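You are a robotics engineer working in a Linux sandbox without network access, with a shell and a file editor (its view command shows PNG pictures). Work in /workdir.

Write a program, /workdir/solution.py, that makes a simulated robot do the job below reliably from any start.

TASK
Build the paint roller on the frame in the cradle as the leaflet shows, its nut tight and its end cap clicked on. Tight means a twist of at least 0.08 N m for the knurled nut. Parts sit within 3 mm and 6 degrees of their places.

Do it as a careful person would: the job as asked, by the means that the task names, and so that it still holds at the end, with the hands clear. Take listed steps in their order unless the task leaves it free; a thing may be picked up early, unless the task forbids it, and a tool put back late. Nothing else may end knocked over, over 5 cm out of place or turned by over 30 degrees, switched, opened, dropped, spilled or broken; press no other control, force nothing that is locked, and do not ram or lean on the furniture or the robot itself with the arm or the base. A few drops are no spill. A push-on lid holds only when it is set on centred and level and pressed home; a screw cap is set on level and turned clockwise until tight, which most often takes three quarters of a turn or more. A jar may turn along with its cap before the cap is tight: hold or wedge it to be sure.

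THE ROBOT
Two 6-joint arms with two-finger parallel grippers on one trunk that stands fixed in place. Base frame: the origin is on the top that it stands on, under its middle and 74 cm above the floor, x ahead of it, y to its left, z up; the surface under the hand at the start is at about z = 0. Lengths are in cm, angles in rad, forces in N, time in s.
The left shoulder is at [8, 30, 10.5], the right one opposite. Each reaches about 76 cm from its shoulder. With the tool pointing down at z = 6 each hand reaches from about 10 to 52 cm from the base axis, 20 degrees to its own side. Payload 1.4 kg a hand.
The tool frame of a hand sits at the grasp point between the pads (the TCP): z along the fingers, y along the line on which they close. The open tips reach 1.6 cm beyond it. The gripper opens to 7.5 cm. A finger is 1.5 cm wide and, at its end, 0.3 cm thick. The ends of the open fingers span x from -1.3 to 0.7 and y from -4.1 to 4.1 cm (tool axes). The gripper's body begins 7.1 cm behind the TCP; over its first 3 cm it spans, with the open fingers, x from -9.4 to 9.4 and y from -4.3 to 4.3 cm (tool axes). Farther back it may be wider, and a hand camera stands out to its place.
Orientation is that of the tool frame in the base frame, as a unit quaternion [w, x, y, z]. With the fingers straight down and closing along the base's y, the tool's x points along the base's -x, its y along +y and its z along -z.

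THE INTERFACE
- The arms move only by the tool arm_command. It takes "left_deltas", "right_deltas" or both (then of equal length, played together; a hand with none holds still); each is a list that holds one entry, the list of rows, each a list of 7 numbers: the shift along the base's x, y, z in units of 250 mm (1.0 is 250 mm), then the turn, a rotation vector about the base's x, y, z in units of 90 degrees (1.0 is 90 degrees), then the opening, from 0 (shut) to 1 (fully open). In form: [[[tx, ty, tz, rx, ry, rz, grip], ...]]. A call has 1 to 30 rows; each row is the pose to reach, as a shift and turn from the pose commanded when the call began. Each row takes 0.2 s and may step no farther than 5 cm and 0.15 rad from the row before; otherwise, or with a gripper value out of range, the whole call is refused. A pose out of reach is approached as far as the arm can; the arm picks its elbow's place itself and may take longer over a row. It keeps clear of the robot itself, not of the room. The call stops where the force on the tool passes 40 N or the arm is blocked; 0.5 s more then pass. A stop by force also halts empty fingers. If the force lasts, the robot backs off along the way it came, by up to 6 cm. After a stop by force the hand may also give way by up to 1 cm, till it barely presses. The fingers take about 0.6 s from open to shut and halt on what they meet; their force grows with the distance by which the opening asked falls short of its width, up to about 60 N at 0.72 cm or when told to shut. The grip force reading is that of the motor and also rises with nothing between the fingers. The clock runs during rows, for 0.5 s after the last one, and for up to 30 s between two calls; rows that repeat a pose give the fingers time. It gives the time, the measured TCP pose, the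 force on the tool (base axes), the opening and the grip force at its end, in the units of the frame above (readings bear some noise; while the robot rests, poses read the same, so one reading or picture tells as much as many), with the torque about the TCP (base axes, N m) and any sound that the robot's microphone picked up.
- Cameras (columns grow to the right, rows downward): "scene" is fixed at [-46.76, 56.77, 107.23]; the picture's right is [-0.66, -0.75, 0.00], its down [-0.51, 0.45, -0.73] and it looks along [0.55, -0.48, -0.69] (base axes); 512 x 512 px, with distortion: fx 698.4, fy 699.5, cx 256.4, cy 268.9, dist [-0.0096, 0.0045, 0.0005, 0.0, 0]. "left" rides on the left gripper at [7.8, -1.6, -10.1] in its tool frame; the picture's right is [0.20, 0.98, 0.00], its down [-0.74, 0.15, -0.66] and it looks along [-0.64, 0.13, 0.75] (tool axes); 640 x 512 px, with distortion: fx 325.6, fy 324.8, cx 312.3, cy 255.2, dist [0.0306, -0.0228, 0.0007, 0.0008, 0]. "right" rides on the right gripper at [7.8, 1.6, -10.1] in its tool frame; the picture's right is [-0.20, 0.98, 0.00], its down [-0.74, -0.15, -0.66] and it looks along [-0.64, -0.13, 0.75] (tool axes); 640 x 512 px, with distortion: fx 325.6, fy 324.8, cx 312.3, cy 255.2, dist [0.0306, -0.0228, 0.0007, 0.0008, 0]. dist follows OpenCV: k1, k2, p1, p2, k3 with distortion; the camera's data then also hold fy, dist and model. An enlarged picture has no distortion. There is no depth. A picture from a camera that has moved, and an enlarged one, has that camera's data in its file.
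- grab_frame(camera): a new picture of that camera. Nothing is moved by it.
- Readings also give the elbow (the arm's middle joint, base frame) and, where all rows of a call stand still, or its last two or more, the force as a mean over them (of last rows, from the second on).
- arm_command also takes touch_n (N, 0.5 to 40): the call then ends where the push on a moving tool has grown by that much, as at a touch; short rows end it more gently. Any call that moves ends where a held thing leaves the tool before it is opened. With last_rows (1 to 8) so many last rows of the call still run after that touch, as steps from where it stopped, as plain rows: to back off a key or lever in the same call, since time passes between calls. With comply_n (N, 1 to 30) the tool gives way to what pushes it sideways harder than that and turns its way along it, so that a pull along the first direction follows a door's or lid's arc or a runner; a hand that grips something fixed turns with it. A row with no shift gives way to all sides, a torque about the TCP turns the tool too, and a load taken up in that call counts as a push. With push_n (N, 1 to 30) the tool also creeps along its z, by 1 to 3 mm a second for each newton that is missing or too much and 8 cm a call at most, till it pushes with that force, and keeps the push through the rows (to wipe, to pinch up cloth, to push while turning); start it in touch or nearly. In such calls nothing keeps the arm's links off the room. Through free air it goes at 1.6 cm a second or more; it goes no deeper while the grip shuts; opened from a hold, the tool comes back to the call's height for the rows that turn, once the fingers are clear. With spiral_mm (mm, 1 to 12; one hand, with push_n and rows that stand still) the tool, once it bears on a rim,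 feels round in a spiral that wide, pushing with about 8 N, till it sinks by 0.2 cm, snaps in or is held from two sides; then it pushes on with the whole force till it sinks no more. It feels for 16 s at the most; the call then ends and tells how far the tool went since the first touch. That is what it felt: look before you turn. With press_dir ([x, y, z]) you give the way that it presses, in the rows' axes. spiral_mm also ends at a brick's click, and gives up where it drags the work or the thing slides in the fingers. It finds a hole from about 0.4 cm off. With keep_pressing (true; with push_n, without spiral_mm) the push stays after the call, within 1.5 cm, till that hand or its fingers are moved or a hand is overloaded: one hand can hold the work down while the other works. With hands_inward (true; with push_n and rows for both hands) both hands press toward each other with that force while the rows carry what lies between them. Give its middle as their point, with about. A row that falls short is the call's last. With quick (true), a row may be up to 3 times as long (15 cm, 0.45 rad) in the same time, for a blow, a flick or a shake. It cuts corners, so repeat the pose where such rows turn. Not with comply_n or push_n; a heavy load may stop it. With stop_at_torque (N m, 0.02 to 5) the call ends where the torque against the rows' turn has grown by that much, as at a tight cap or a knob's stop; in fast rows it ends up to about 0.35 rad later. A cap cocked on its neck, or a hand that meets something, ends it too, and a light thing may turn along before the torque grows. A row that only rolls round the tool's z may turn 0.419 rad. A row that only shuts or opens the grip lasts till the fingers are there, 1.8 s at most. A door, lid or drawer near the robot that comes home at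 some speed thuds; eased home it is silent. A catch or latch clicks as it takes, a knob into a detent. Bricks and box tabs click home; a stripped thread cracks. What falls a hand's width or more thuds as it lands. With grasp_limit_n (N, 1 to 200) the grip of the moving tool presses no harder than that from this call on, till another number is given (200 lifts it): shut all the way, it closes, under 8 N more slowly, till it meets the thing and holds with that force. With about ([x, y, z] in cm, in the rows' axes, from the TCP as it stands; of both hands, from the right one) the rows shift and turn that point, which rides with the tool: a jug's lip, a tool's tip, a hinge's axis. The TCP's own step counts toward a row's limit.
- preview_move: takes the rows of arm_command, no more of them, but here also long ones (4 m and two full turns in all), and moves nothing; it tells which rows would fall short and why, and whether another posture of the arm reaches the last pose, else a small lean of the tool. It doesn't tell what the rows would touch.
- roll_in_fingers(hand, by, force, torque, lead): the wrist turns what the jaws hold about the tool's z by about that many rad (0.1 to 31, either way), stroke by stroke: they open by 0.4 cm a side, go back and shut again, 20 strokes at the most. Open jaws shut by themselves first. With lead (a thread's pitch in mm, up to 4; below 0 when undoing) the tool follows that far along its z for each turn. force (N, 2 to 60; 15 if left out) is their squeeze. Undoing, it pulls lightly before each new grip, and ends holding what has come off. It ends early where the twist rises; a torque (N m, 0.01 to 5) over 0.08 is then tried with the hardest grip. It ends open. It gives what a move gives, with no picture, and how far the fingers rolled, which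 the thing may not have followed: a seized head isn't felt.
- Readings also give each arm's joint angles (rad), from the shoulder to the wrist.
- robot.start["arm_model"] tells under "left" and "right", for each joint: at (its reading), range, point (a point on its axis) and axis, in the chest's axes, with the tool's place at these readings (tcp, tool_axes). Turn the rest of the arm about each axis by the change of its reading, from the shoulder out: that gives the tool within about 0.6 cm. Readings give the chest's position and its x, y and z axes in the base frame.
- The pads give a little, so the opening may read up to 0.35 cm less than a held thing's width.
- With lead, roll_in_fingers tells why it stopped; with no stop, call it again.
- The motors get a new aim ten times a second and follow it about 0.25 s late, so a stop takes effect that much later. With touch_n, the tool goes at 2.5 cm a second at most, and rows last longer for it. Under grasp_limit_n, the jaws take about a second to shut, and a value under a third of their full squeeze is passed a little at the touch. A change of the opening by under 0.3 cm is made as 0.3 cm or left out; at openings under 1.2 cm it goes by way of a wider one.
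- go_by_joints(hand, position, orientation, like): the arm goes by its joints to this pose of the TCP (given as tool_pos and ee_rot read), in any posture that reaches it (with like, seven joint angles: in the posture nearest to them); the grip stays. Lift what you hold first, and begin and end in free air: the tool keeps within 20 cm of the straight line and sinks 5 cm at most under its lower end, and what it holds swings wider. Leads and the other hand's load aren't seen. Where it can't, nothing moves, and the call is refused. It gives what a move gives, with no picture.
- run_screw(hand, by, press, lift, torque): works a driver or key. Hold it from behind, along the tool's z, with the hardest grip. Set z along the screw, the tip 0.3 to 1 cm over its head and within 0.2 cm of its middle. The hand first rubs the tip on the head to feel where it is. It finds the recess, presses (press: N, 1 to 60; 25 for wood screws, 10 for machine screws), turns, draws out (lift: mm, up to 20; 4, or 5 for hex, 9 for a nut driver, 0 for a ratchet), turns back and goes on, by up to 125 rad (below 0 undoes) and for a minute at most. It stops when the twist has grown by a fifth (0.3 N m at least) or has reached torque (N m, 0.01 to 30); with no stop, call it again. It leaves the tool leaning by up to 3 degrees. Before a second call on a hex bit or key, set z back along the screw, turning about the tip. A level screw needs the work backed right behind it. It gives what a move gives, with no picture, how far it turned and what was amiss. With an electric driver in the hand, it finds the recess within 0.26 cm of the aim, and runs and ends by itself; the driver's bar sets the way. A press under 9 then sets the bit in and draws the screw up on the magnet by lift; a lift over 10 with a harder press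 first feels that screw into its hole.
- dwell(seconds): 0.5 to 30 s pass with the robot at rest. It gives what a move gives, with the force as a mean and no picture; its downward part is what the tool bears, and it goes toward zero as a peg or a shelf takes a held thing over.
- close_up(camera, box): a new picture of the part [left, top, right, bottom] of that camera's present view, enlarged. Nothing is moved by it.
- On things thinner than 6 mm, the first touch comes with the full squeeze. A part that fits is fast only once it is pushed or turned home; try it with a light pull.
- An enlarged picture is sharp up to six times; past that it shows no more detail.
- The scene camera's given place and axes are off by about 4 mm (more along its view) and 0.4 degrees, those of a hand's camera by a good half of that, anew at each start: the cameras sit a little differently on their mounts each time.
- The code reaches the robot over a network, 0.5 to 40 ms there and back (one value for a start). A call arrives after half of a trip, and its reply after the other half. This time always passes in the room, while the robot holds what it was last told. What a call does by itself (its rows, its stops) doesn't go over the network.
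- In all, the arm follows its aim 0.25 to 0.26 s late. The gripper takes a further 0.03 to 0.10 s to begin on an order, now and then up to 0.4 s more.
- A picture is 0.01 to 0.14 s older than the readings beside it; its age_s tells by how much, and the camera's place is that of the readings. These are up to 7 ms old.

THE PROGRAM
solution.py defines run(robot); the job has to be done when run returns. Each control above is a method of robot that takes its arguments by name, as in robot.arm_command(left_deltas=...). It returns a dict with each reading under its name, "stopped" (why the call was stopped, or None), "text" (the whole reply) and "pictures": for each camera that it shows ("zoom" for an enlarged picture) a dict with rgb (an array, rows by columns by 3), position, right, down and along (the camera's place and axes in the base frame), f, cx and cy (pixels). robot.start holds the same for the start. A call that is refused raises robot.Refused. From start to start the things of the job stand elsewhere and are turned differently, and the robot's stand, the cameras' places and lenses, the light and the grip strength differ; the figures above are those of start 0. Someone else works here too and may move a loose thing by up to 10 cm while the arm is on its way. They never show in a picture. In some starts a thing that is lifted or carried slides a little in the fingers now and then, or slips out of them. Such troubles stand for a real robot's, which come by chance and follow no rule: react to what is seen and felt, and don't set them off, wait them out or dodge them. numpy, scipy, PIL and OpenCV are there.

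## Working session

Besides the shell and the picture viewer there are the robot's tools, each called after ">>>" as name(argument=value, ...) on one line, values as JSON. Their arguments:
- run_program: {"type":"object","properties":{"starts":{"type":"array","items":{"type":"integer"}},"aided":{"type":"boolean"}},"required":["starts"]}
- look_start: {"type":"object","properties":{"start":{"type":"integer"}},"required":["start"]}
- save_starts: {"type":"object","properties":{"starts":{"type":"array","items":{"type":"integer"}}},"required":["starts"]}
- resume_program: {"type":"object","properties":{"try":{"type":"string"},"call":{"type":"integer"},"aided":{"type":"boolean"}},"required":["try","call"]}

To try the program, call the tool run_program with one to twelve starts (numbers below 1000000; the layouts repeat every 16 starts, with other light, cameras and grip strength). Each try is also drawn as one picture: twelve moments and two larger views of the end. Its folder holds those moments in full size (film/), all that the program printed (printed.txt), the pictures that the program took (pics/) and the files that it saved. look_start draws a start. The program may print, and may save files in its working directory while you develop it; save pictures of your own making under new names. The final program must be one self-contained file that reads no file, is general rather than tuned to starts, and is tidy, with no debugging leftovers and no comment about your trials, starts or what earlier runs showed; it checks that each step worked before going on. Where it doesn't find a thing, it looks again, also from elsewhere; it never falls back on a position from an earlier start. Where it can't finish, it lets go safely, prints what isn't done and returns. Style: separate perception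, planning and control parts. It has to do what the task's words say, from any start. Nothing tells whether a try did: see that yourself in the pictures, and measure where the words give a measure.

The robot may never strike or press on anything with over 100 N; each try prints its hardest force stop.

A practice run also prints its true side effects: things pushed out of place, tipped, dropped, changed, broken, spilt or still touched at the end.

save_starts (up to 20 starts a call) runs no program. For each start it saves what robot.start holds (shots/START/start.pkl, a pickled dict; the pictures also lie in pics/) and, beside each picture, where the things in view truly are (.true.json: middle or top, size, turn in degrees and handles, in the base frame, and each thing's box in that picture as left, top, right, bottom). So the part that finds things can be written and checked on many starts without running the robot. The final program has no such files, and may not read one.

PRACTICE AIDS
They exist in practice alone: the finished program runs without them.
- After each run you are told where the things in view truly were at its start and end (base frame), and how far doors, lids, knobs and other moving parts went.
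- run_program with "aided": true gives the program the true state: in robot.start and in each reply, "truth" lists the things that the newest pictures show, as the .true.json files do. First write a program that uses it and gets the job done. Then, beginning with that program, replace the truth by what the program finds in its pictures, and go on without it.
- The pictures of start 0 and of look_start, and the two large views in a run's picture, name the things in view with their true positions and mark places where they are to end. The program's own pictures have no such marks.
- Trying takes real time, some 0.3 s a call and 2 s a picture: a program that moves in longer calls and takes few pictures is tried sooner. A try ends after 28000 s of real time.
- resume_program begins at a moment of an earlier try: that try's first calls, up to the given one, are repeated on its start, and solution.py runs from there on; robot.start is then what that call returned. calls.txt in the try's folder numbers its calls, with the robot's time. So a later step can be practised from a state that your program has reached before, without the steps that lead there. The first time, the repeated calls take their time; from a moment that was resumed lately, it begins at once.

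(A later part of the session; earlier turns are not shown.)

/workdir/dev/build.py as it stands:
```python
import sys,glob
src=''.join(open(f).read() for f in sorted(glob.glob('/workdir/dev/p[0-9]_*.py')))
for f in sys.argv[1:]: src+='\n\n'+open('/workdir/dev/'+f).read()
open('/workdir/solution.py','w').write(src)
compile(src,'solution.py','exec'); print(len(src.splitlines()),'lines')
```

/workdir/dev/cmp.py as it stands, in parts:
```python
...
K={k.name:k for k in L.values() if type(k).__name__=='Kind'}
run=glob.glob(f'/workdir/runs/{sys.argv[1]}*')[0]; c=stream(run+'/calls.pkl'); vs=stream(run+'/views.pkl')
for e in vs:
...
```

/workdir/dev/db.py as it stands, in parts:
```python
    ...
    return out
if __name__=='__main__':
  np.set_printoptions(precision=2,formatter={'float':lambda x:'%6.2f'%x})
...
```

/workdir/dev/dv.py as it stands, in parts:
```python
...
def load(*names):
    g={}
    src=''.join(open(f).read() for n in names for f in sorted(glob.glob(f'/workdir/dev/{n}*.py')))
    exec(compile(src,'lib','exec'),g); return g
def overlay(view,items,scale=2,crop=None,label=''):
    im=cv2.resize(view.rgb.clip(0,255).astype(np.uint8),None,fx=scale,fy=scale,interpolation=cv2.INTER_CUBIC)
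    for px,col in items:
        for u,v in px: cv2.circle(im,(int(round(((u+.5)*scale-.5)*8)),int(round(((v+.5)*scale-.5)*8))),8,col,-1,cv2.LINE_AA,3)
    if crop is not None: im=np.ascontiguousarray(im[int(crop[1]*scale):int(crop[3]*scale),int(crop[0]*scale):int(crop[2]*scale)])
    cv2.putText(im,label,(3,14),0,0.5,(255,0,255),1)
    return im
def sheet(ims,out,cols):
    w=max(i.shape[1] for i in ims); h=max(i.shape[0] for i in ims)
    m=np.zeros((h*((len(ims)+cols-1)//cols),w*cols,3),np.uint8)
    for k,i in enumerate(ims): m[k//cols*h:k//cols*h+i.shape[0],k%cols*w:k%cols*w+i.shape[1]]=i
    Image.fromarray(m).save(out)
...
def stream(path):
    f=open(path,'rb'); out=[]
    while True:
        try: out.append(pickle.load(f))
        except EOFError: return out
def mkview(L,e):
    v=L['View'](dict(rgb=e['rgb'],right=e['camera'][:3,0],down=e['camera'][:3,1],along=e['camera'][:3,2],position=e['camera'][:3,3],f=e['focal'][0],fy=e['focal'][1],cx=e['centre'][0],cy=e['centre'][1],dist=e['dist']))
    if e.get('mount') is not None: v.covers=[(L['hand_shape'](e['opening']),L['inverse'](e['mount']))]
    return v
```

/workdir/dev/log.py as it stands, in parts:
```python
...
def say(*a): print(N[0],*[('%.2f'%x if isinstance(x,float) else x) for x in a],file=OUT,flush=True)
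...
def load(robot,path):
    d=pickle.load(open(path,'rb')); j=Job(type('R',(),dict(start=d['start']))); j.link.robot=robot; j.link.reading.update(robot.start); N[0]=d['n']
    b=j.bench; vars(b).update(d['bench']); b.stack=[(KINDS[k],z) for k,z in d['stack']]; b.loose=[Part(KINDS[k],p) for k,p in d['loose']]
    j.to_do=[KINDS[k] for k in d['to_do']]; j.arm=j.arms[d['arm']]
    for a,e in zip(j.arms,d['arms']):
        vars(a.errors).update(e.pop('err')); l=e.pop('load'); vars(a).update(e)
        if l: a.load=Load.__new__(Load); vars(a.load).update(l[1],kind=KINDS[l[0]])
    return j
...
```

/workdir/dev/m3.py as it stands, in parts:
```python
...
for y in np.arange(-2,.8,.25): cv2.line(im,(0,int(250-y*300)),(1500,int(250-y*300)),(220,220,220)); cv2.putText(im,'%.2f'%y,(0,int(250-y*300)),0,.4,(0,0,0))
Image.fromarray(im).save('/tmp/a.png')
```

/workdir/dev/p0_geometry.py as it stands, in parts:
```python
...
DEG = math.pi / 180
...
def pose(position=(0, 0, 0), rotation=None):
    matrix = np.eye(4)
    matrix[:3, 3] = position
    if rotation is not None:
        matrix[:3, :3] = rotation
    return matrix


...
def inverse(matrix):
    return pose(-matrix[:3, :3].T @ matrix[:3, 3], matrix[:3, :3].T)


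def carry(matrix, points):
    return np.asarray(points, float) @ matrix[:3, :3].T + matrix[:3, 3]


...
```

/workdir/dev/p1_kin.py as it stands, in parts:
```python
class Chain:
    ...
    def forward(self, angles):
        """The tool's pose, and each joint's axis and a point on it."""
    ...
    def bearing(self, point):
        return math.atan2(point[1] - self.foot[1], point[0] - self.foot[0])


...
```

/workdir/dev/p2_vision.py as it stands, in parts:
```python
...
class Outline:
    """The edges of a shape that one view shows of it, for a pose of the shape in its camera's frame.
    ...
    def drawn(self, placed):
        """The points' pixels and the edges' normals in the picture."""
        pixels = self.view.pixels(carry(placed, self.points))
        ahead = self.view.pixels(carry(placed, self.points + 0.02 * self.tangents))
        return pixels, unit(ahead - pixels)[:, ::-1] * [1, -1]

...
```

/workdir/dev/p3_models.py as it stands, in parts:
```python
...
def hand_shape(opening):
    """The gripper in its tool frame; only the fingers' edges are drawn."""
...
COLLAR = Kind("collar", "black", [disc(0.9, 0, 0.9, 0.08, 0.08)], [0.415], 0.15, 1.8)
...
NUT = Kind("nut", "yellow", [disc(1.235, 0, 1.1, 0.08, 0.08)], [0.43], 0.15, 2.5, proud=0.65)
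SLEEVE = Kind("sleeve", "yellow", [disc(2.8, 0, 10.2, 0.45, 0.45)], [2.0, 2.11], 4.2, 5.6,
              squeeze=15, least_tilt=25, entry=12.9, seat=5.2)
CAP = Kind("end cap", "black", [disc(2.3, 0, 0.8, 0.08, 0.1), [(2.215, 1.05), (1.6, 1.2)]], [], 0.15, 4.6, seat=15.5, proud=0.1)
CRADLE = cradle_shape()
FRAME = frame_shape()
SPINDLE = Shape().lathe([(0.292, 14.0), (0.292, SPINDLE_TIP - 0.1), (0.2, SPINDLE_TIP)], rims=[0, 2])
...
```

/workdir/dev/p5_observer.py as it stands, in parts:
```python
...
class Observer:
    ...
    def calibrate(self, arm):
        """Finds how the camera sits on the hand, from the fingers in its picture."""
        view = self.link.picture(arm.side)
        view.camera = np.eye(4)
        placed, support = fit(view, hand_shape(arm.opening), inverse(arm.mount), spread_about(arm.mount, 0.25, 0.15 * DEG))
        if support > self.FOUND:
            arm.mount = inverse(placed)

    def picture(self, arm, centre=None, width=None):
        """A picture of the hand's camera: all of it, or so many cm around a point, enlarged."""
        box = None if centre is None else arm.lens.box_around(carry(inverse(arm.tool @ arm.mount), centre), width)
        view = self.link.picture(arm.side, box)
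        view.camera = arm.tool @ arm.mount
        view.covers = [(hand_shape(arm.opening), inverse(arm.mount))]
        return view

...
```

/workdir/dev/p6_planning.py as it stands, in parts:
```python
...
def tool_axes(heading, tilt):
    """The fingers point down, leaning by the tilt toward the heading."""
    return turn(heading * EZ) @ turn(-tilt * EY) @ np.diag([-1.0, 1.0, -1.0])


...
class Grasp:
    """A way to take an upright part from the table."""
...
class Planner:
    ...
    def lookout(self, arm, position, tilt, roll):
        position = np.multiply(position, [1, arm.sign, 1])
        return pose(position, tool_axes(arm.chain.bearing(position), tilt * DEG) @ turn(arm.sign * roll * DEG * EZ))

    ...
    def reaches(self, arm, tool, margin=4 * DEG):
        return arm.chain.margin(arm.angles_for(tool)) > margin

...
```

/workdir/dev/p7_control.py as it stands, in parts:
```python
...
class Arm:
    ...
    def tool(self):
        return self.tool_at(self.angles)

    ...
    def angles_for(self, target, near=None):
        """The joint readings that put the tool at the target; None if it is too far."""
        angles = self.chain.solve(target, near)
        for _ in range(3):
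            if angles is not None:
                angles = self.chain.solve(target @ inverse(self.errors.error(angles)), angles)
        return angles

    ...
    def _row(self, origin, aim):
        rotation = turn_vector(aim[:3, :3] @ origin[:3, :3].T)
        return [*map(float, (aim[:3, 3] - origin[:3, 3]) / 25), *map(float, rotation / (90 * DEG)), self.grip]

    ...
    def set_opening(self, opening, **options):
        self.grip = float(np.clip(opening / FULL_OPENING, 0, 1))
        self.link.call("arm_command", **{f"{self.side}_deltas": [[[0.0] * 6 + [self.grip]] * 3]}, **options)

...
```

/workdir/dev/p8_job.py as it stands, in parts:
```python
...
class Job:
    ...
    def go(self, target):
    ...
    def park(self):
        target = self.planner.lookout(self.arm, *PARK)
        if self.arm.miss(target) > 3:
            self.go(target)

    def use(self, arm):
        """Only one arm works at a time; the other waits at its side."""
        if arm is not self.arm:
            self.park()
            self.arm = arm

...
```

```bash
cd /workdir; grep -v "fit " runs/022_start11/out.txt | sed -n '16,400p' | cut -c1-150 | grep -v "SAVED\| go \|foot" | head -130
```

```text
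29 fetch collar [36.92 -6.09] [([23.9, 17.2, 0.5], 0), ([36.9, -6.1, 0.5], 0)]
30  grasp right True aside -45 tilt 16
43 fetched right 1.69 [0.21 0.02 1.74] [-0.28 -0.   -0.96]
46   spindle [-0.01  0.01 16.4 ]
49   rel collar [ 0.01  0.05 16.82] F [1.3 3.  2.6] [([23.9, 17.2, 0.5], 0), ([25.0, 1.1, 17.1], 0)]
52   rel collar [-0.12 -0.04 15.87] F [2.4 2.8 1.5] [([23.9, 17.2, 0.5], 0), ([25.0, 0.9, 16.2], 0)]
52 THREADED
52   rel collar [-0.12 -0.04 15.87] F [2.4 2.8 1.5] [([23.9, 17.2, 0.5], 0), ([25.0, 0.9, 16.2], 0)]
53   rel collar [-0.05  0.04 13.27] F [0.8 2.  1.2] [([23.9, 17.2, 0.5], 0), ([25.0, 0.9, 16.2], 0)]
54   rel collar [-0.13 -0.13 10.82] F [1.1 2.5 1.5] [([23.9, 17.2, 0.5], 0), ([25.0, 0.9, 16.2], 0)]
55   rel collar [-0.11  0.04  8.97] F [-1.3 -0.3  0.3] [([23.9, 17.2, 0.5], 0), ([25.0, 0.9, 16.2], 0)]
55  release F [-1.3 -0.3  0.3] M 0.00
59 ON collar 0.11 [([23.9, 17.2, 0.5], 0), ([25.0, 1.0, 4.4], 1)]
59 ===== flanged hub cpu 21
60 fetch flanged hub [35.4  17.27] [([35.6, 17.4, 0.9], 0)]
61  grasp left True aside -60 tilt 16
74 fetched left 3.58 [0.35 0.   2.16] [-0.29  0.   -0.96]
77   spindle [-0.08 -0.31 16.39]
80   rel flanged hub [-0.04  0.02 16.79] F [ 2.6 -3.1  1.4] [([24.9, 0.7, 17.6], 2)]
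83   rel flanged hub [-0.11 -0.03 16.31] F [ 1.  -1.1  8.8] [([24.8, 0.8, 17.1], 1)]
86   spindle [-0.11 -0.25 16.39]
89   rel flanged hub [-0.32  0.02 16.59] F [ 1.8 -1.5  1.7] [([24.7, 1.0, 17.4], 2)]
92   rel flanged hub [-0.29 -0.03 16.32] F [ 0.8 -0.4 10.3] [([24.6, 1.0, 17.1], 1)]
95   spindle [-0.1  -0.24 16.39]
98   rel flanged hub [ 0.02 -0.06 16.72] F [ 1.8 -3.2  1.8] [([24.8, 0.7, 17.5], 2)]
101   rel flanged hub [-0.03 -0.   16.32] F [ 0.1  0.2 12.1] [([24.8, 0.8, 17.1], 1)]
104   spindle [-0.11 -0.24 16.4 ]
107   rel flanged hub [-0.17  0.14 16.77] F [ 1.7 -3.6  1.8] [([24.9, 1.0, 17.6], 2)]
110   rel flanged hub [-0.16  0.13 16.32] F [ 0.4 -1.4  9.1] [([24.9, 1.0, 17.1], 1)]
113   spindle [-0.09 -0.28 16.39]
116   rel flanged hub [-0.28 -0.18 16.7 ] F [ 1.8 -3.   2.3] [([24.6, 0.9, 17.5], 2)]
118   rel flanged hub [ 0.06 -0.16 16.82] F [ 2.4 -2.4  1. ] [([24.8, 0.6, 17.6], 1)]
121   rel flanged hub [-0.2  -0.12 16.32] F [0.3 0.2 9.2] [([24.6, 0.9, 17.1], 1)]
124   spindle [-0.12 -0.24 16.39]
128   rel flanged hub [-0.48 -0.01 16.77] F [ 1.1 -1.   0.8] [([24.6, 1.2, 17.6], 1)]
131   rel flanged hub [-0.37 -0.04 16.33] F [ 0.4 -0.5 10.9] [([24.6, 1.1, 17.1], 1)]
134   spindle [-0.12 -0.25 16.39]
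137   rel flanged hub [-0.04 -0.   16.69] F [ 1.7 -3.9  2.4] [([24.8, 0.8, 17.5], 2)]
139   rel flanged hub [ 0.33  0.04 16.93] F [ 1.5 -1.8  1.3] [([25.0, 0.5, 17.8], 1)]
142   rel flanged hub [ 0.19 -0.02 15.84] F [ 0.3 -1.4  1.5] [([24.9, 0.6, 16.7], 1)]
142 THREADED
142   rel flanged hub [ 0.19 -0.02 15.84] F [ 0.3 -1.4  1.5] [([24.9, 0.6, 16.7], 1)]
143   rel flanged hub [ 0.    0.02 13.31] F [ 1.2 -3.2  1.2] [([24.9, 0.6, 16.7], 1)]
144   rel flanged hub [-0.1   0.06 10.78] F [ 1.8 -2.3  0.9] [([24.9, 0.6, 16.7], 1)]
145   rel flanged hub [0.06 0.07 8.61] F [-0.1 -0.9  0.6] [([24.9, 0.6, 16.7], 1)]
145  release F [-0.1 -0.9  0.6] M -0.02
149 ON flanged hub 0.06 [([24.8, 1.0, 5.8], 1)]
149 ===== cage cpu 57
150 fetch cage [9.74 0.71] [([9.7, 0.8, 2.4], 0)]
151  grasp left True aside -90 tilt 21
163 fetched left 3.49 [ 1.28 -0.02  3.1 ] [-0.36  0.01 -0.93]
167   spindle [-0.19 -0.09 16.4 ]
170   rel cage [-0.28  0.13 16.65] F [ 1.5 -1.1  1.1] [([24.8, 1.2, 18.9], 1)]
172   rel cage [ 0.03  0.03 16.98] F [ 1.8 -2.5  1.3] [([24.8, 0.9, 19.2], 1)]
175   rel cage [-0.06 -0.05 15.85] F [ 1.6 -1.7  1.4] [([24.7, 0.9, 18.0], 1)]
175 THREADED
175   rel cage [-0.06 -0.05 15.85] F [ 1.6 -1.7  1.4] [([24.7, 0.9, 18.0], 1)]
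176   rel cage [ 0.01  0.07 13.36] F [ 1.  -2.3  1.6] [([24.7, 0.9, 18.0], 1)]
177   rel cage [-0.07 -0.08 10.91] F [ 0.5 -0.9  1.1] [([24.7, 0.9, 18.0], 1)]
178   rel cage [0.06 0.11 8.32] F [-0.4 -0.3 -0.1] [([24.7, 0.9, 18.0], 1)]
179   rel cage [ 0.01 -0.09  7.38] F [ 0.2 -0.7  1.1] [([24.7, 0.9, 18.0], 1)]
179  release F [ 0.2 -0.7  1.1] M 0.05
183 ON cage 0.15 [([24.8, 1.0, 9.0], 1)]
183 ===== plain hub cpu 69
184 fetch plain hub [ 22.68 -15.81] [([22.7, -15.8, 0.7], 0)]
185  grasp right True aside 0 tilt 16
197 fetched right 3.58 [0.21 0.01 1.8 ] [-0.28  0.   -0.96]
200   spindle [-0.17  0.19 16.4 ]
203   rel plain hub [-0.26 -0.06 16.58] F [1.1 2.6 1.2] [([24.7, 1.0, 17.2], 2)]
206   rel plain hub [-0.06  0.05 15.8 ] F [1.4 2.1 1.5] [([24.8, 1.2, 16.4], 1)]
206 THREADED
206   rel plain hub [-0.06  0.05 15.8 ] F [1.4 2.1 1.5] [([24.8, 1.2, 16.4], 1)]
207   rel plain hub [-0.15 -0.19 13.32] F [1.1 2.3 1.3] [([24.8, 1.2, 16.4], 1)]
208   rel plain hub [ 0.03  0.14 11.72] F [1.7 3.3 0.8] [([24.8, 1.2, 16.4], 1)]
208  release F [1.7 3.3 0.8] M -0.03
212 ON plain hub 0.02 [([24.9, 1.1, 12.1], 1)]
212 ===== collar cpu 78
213 fetch collar [23.86 17.1 ] [([23.9, 17.2, 0.5], 0), ([24.9, 1.0, 4.4], 1)]
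214  grasp left True aside 0 tilt 16
227 fetched left 1.66 [0.16 0.01 1.88] [-0.27 -0.   -0.96]
230   spindle [-0.14  0.08 16.39]
233   rel collar [-0.22 -0.06 16.86] F [ 2.3 -3.1  1.5] [([24.7, 1.2, 17.2], 0), ([24.9, 1.0, 4.4], 1)]
236   rel collar [-0.09  0.01 15.73] F [ 1.7 -2.   1.7] [([24.8, 1.2, 16.1], 1), ([24.9, 1.0, 4.4], 1)]
236 THREADED
236   rel collar [-0.09  0.01 15.73] F [ 1.7 -2.   1.7] [([24.8, 1.2, 16.1], 1), ([24.9, 1.0, 4.4], 1)]
237   rel collar [-0.    0.11 13.3 ] F [ 1.7 -1.7  1.6] [([24.8, 1.2, 16.1], 1), ([24.9, 1.0, 4.4], 1)]
237  release F [ 1.7 -1.7  1.6] M 0.06
241 ON collar 0.03 [([24.8, 1.1, 13.3], 1), ([24.8, 1.0, 4.4], 1)]
241 ===== nut cpu 86
242 fetch nut [30.76 -7.86] [([30.7, -7.8, 0.6], 0)]
243   PREVIEW right hand would fall short: row 1, 2 (row 1: the arm would meet the other arm; short by 3.1 cm and 0.122 rad; no clear 
243  grasp right False aside -45 tilt 16
244   PREVIEW right hand would fall short: row 1, 2 (row 1: the arm would meet the other arm; short by 4.3 cm and 0.209 rad; no clear 
244  grasp right False aside -60 tilt 16
245  grasp left True aside 60 tilt 16
256 fetched left 2.38 [0.18 0.01 1.72] [-0.27 -0.   -0.96]
259   spindle [-0.04  0.03 16.4 ]
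262   rel nut [ 0.06 -0.06 16.84] F [ 2.1 -2.6  2. ] [([25.0, 0.9, 17.3], 1)]
265   rel nut [-0.22 -0.03 15.88] F [ 1.4 -2.5  1.7] [([24.9, 1.1, 16.2], 0)]
265 THREADED
265   rel nut [-0.22 -0.03 15.88] F [ 1.4 -2.5  1.7] [([24.9, 1.1, 16.2], 0)]
266   rel nut [-0.14 -0.04 14.7 ] F [ 0.5 -2.1  1.4] [([24.9, 1.1, 16.2], 0)]
266  release F [ 0.5 -2.1  1.4] M -0.03
270 ON nut 0.31 [([24.9, 1.1, 15.1], 1)]
270 ===== tighten
275  nut 2.39 4.40 [([24.9, 1.1, 15.1], -166.0)]
276  release F [-0.5  0.3  6.8] M 0.02
279  nut 2.38 0.30 [([24.9, 1.1, 15.1], -166.0)]
280  release F [-1.   1.9  0.7] M 0.05
284  nut 2.36 -0.20 [([24.9, 1.1, 15.1], -166.0)]
285  release F [-1.4  2.3 -0.1] M 0.02
288  nut 2.39 -0.50 [([24.9, 1.1, 15.1], -166.0)]
289  release F [-2.1  2.8 -0.3] M 0.03
293  nut 2.39 -0.80 [([24.9, 1.1, 14.9], 35.0)]
294  release F [-1.1  1.9  2.7] M 0.04
297  nut 2.36 0.40 [([24.9, 1.1, 14.9], 35.0)]
298  release F [-1.3  0.9  6.4] M 0.04
301  nut 2.39 0.30 [([24.9, 1.1, 14.9], 35.0)]
302  release F [-0.9  1.9  3.7] M 0.03
305  nut 2.39 0.40 [([24.9, 1.1, 14.9], 35.0)]
306  release F [-1.6  2.2  3.2] M 0.06
310  nut 2.34 0.20 [([24.9, 1.2, 14.8], -125.0)]
311  release F [-1.8  1.5  7.1] M 0.06
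314  nut 2.39 0.30 [([24.9, 1.2, 14.8], -125.0)]
315  release F [-1.2  2.7  3.7] M 0.02
319  nut 2.39 -0.80 [([24.9, 1.2, 14.8], -125.0)]
320  release F [-1.8  2.1  2.3] M 0.01
323  nut 2.34 2.70 [([24.9, 1.2, 14.8], -125.0)]
324  release F [-1.3  2.4  3.6] M 0.08
328  nut 2.38 2.90 [([24.9, 1.0, 14.6], 77.0)]
```

```bash
cd /workdir; cat > dev/r.py <<'E'
def run(robot):
    j=Job(robot)
    for a in j.arms: j.observer.calibrate(a); j.use(a)
    j.park()
    for k,p in ((NUT,(9.8,-16.7)),(NUT,(9.8,16.7)),(SLEEVE,(16.4,23.2)),(CAP,(20,-28)),(COLLAR,(8,-12))):
        p=np.array([*p,0.]); arm=j.arms[int(p[1]<0)]; say(k.name,p)
        for tilt in (-16,0,16,26):
            o=''
            for aside in range(-105,106,15):
                g=Grasp(arm,k,arm.chain.bearing(p)+aside*DEG,tilt*DEG); T=g.tool(p)
                if not j.planner.reaches(arm,T): o+='   j'; continue
                t=robot.preview_move(**{arm.side+'_deltas':[[arm._row(arm.read,arm.chain.forward(arm.angles_for(T))[0])]]})['text']
                o+='  ok' if 'fall short' not in t else ' %3s'%t.split('short by ')[1].split(' ')[0][:3] if 'short by' in t else '   ?'
            say('%3d'%tilt,o)
    # pictures of the right hand from the left camera
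    r,l=j.arms[1],j.arms[0]; j.arm=l; j.go(j.planner.lookout(l,(30,24,21),22,60)); j.arm=r; out=[]
    for op,hd,z in ((4.2,0,19),(7.5,0,19),(4.2,85,19),(7.5,85,19),(4.2,40,19)):
        r.set_opening(op); j.go(pose([33,-12,z],tool_axes(hd*DEG,22*DEG))); c=carry(r.tool,[-1,0,-6]); v=j.observer.picture(l,c,28)
        out.append(dict(rgb=v.rgb.astype(np.uint8),camera=v.camera,focal=v.focal,centre=v.centre,dist=v.distortion,tool=r.tool,op=r.opening,hmount=r.mount))
    pickle.dump(out,open('hand.pkl','wb'))
E
python3 dev/build.py log.py r.py
cat > dev/show.py <<'E'
# show.py RUNDIR cols n1 n2 ... : overlays of logged fits
import sys; sys.path.insert(0,'/workdir/dev')
from dv import *
L=load('p0','p1','p2','p3'); globals().update(L)
K={k.name:k.shape for k in L.values() if type(k).__name__=='Kind'}; K.update(cradle=CRADLE,spindle=SPINDLE,frame=FRAME)
def view_of(es):
    e=[e for e in es if e['rgb'] is not None][0]; v=mkview(L,dict(e,rgb=cv2.imdecode(e['rgb'],1))); v.covers=[(hand_shape(o),p) for o,p in e['own']]; return v
if __name__=='__main__':
    run=glob.glob(f'/workdir/runs/{sys.argv[1]}*')[0]; ims=[]; vs=stream(run+'/views.pkl')
    for n in sys.argv[3:]:
        es=[e for e in vs if e['n']==int(n)]
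        if not es: print('no',n); continue
        v=view_of(es); e=max(es,key=lambda e:e['support']); P=inverse(e['camera'])@e['P']
        items=[(Outline(v,K[e['tag']],P,[(K[c],inverse(e['camera'])@p) for c,p in e['covers']],spacing=12).drawn(P)[0],(255,0,255))] if e['tag'] in K else []
        im=overlay(v,items,1)
        if e['side']!='scene': im=np.ascontiguousarray(im[::-1,::-1])
        cv2.putText(im,'%s %.2f'%(n,e['support']),(3,14),0,0.5,(255,0,255),1); ims.append(im)
    sheet(ims,'/tmp/a.png',int(sys.argv[2]))
E
grep "fit flanged\|fit spindle" runs/022_start11/out.txt | sed -n 8,16p; python3 dev/show.py 022_start11 2 77 78 84 149
```

```text
1623 lines
74    fit flanged hub 0.89 [-0.01  0.    0.06] [-0.07  0.66 -0.  ]
74    fit flanged hub 0.88 [-0.01  0.    0.06] [-0.06  0.67 -0.  ]
77    fit spindle 0.90 [-0.02  0.17  0.  ] [ 1.65 -0.23 -0.  ]
78    fit flanged hub 0.87 [-0.  0.  0.] [ 0.01 -0.03  0.  ]
78    fit flanged hub 0.87 [-0.  0.  0.] [ 0.01 -0.03 -0.  ]
83    fit flanged hub 0.87 [0. 0. 0.] [-0.   -0.09 -0.  ]
83    fit flanged hub 0.87 [0. 0. 0.] [-0.   -0.09 -0.  ]
86    fit spindle 0.75 [-0.06  0.13 -0.  ] [ 1.34 -0.17 -0.  ]
87    fit flanged hub 0.86 [-0.  0.  0.] [ 0.   -0.01 -0.  ]
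no 84
```

>>> run_program(starts=[2])

```text
start 2: the program ran to its end; ended at 36 s after 310 calls; force stops 0; side effects: none; picture: runs/023_start2/film.png
truly, at the start (base frame, cm): spindle collar middle [19.5, -6.2, 0.5], turned -13.0 degrees; spindle collar middle [15.6, 21.5, 0.5], turned -89.0 degrees; flanged roller hub middle [37.1, -12.5, 0.9], turned -171.0 degrees; roller cage middle [31.8, 10.2, 2.4], turned -46.0 degrees; plain roller hub middle [28.6, -7.3, 0.7], turned 63.0 degrees; roller sleeve middle [12.0, -5.7, 5.1], turned -65.0 degrees; knurled nut middle [9.8, -16.7, 0.6], turned 90.0 degrees; roller end cap middle [40.1, -25.9, 0.6], turned 158.0 degrees; folded teal t-shirt middle [28.7, 42.5, 3.1], turned -89.0 degrees; folded teal t-shirt middle [29.0, 42.9, 1.0], turned -91.0 degrees; leaflet middle [57.2, 5.7, 13.3], turned -99.0 degrees; roller frame middle [31.2, 1.0, 9.3], turned 0.0 degrees
truly, at the end (base frame, cm): spindle collar middle [19.5, -6.2, 0.5], turned -13.0 degrees; spindle collar middle [15.6, 21.5, 0.5], turned -89.0 degrees; flanged roller hub middle [37.1, -12.5, 0.9], turned -171.0 degrees; roller cage middle [31.8, 10.2, 2.4], turned -46.0 degrees; plain roller hub middle [28.6, -7.3, 0.7], turned 63.0 degrees; roller sleeve middle [12.0, -5.7, 5.1], turned -65.0 degrees; knurled nut middle [9.8, -16.7, 0.6], turned 90.0 degrees; roller end cap middle [40.1, -25.9, 0.6], turned 158.0 degrees; roller frame middle [31.2, 1.0, 9.3], turned 0.0 degrees; folded teal t-shirt middle [28.7, 42.5, 3.1], turned -89.0 degrees; folded teal t-shirt middle [29.0, 42.9, 1.0], turned -91.0 degrees; leaflet middle [57.2, 5.7, 13.3], turned -99.0 degrees
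```

View /tmp/a.png

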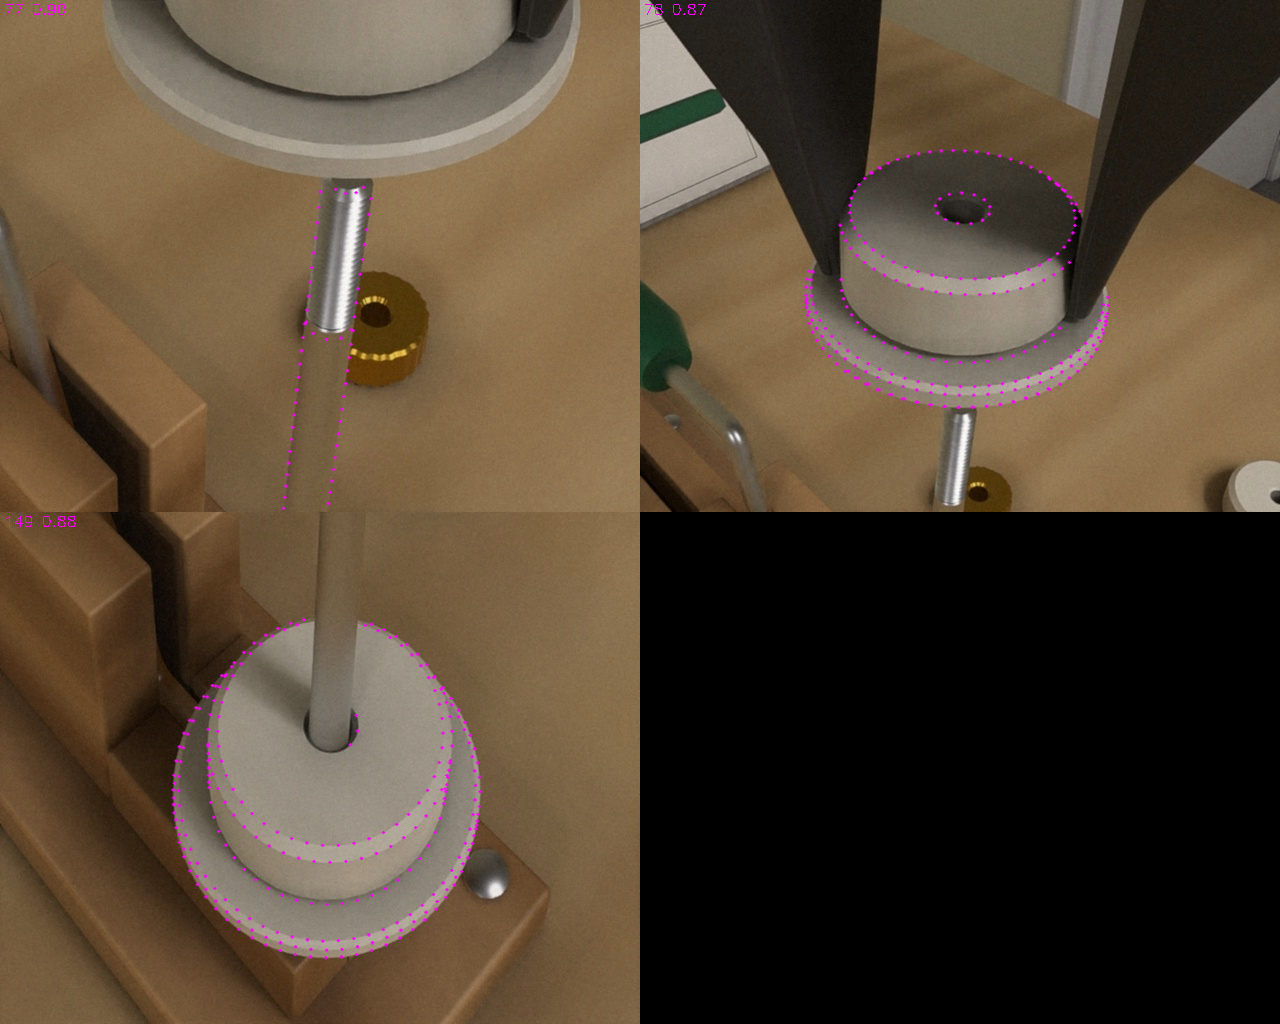

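```bash
cd /workdir && ls dev runs | head -80 && wc -l dev/p*.py && cat runs/023_start2/out.txt | head -80
```

```text
dev:
base0.py
build.py
c1.py
c2.py
cmp.py
collect.py
db.py
dv.py
f2.py
k1.py
log.py
m1.py
m2.py
m3.py
m4.py
m5.py
m6.py
m7.py
mont.py
p0_geometry.py
p1_kin.py
p2_vision.py
p3_models.py
p4_bench.py
p5_observer.py
p6_planning.py
p7_control.py
p8_job.py
r.py
s1.py
show.py
sub.py
t1.py
t2.py

runs:
002_start1
002_start2
003_start0
004_start1
004_start14
004_start7
005_start7
006_start7
007_start1
008_start7
009_start7
010_start7
011_start7
012_start7
013_start7
014_start7
015_start7
016_start7
017_start7
018_start7
019_start7
020_start16
020_start17
020_start18
020_start19
020_start20
020_start21
020_start22
020_start23
021_start7
022_start0
022_start11
022_start2
022_start7
023_start2
  165 dev/p0_geometry.py
  105 dev/p1_kin.py
  232 dev/p2_vision.py
   98 dev/p3_models.py
  157 dev/p4_bench.py
   96 dev/p5_observer.py
  179 dev/p6_planning.py
  183 dev/p7_control.py
  307 dev/p8_job.py
 1522 total
1    fit hand 0.98 [ 0.1  -0.1  -0.26] [ 0.06  0.04 -0.03]
2    fit hand 0.98 [ 0.04  0.29 -0.28] [ 0.04  0.01 -0.04]
3  go left [21.63 26.16 20.9 ] miss 0.42 margin 8.27
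4  go right [ 21.92 -26.03  20.97] miss 0.09 margin 9.01
4 nut [  9.8 -16.7   0. ]
4 -16  4.0 2.2  ok  ok  ok  ok  ok 5.5 5.7 6.7 7.8 8.0 8.2 9.8 11.
4   0  4.4 3.2 1.6  ok  ok  ok 10. 10. 10. 9.1 7.5 7.6 8.1 9.4 9.6
4  16  4.7 4.4 3.0 1.5  ok 13. 12. 12. 11. 9.7 7.1 7.8 8.8 9.0 7.7
4  26    j 5.7 5.0 3.4 14. 14. 13. 13. 12. 9.5 7.0 8.6 8.9 8.5   j
4 nut [ 9.8 16.7  0. ]
4 -16  11. 9.9 8.2 8.0 7.7 6.4 4.9  ok  ok  ok  ok  ok  ok 2.3 4.0
4   0  9.7 9.5 8.1 7.8 7.5 9.2 10. 10. 10.  ok  ok  ok 1.6 3.1 4.6
4  16  7.7 9.1 8.8 7.5 7.2 9.8 11. 12. 12. 12.  ok 1.6 2.9 4.6 5.5
4  26    j 8.6 8.9 8.3 7.0 9.6 12. 13. 13. 14. 13. 3.4 4.8 5.6   j
4 sleeve [16.4 23.2  0. ]
4 -16  2.3  ok  ok  ok  ok  ok  ok  ok  ok  ok  ok  ok  ok  ok 1.2
4   0  1.6 1.1 0.6  ok  ok 1.8 2.7 3.3  ok  ok  ok  ok  ok 0.7 0.9
4  16  0.6 1.3 2.2 1.6  ok 3.8 5.4 5.9 6.2  ok  ok 0.3 1.2 1.3  ok
4  26    j 0.7 2.8 2.7 1.4 4.3 6.4 7.1 7.5 6.4  ok 1.1 1.7 1.1   j
4 end cap [ 20. -28.   0.]
4 -16   ok  ok  ok  ok  ok  ok  ok  ok  ok  ok  ok  ok  ok  ok  ok
4   0   ok  ok  ok  ok  ok  ok 6.9 7.1 6.4 5.0  ok  ok  ok  ok  ok
4  16   ok  ok  ok  ok  ok 9.2 9.9 9.4 9.0 7.0  ok  ok  ok  ok  ok
4  26    j  ok  ok  ok  ok 11. 10. 10. 9.9 7.6  ok  ok  ok  ok   j
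4 collar [  8. -12.   0.]
4 -16   ok  ok  ok  ok  ok  ok  ok 1.6 2.5 1.6 2.0 4.0 3.5 1.0 7.4
4   0   ok  ok  ok  ok  ok  ok  ok 9.7 8.8  ok  ok  ok  ok  ok  ok
4  16   ok  ok  ok  ok  ok  ok 13. 13. 12. 11.  ok  ok  ok  ok  ok
4  26    j  ok  ok  ok  ok 15. 15. 14. 13. 11.  ok 0.7  ok  ok   j
5  go left [30.37 23.83 21.22] miss 0.46 margin 15.07
7  go right [ 33.09 -12.    19.15] miss 0.17 margin 14.69
10  go right [ 32.96 -12.12  18.94] miss 0.14 margin 15.01
13  go right [ 33.01 -12.06  19.08] miss 0.15 margin 8.89
16  go right [ 32.85 -12.03  18.86] miss 0.21 margin 9.83
19  go right [ 32.98 -11.93  18.9 ] miss 0.13 margin 19.22
```

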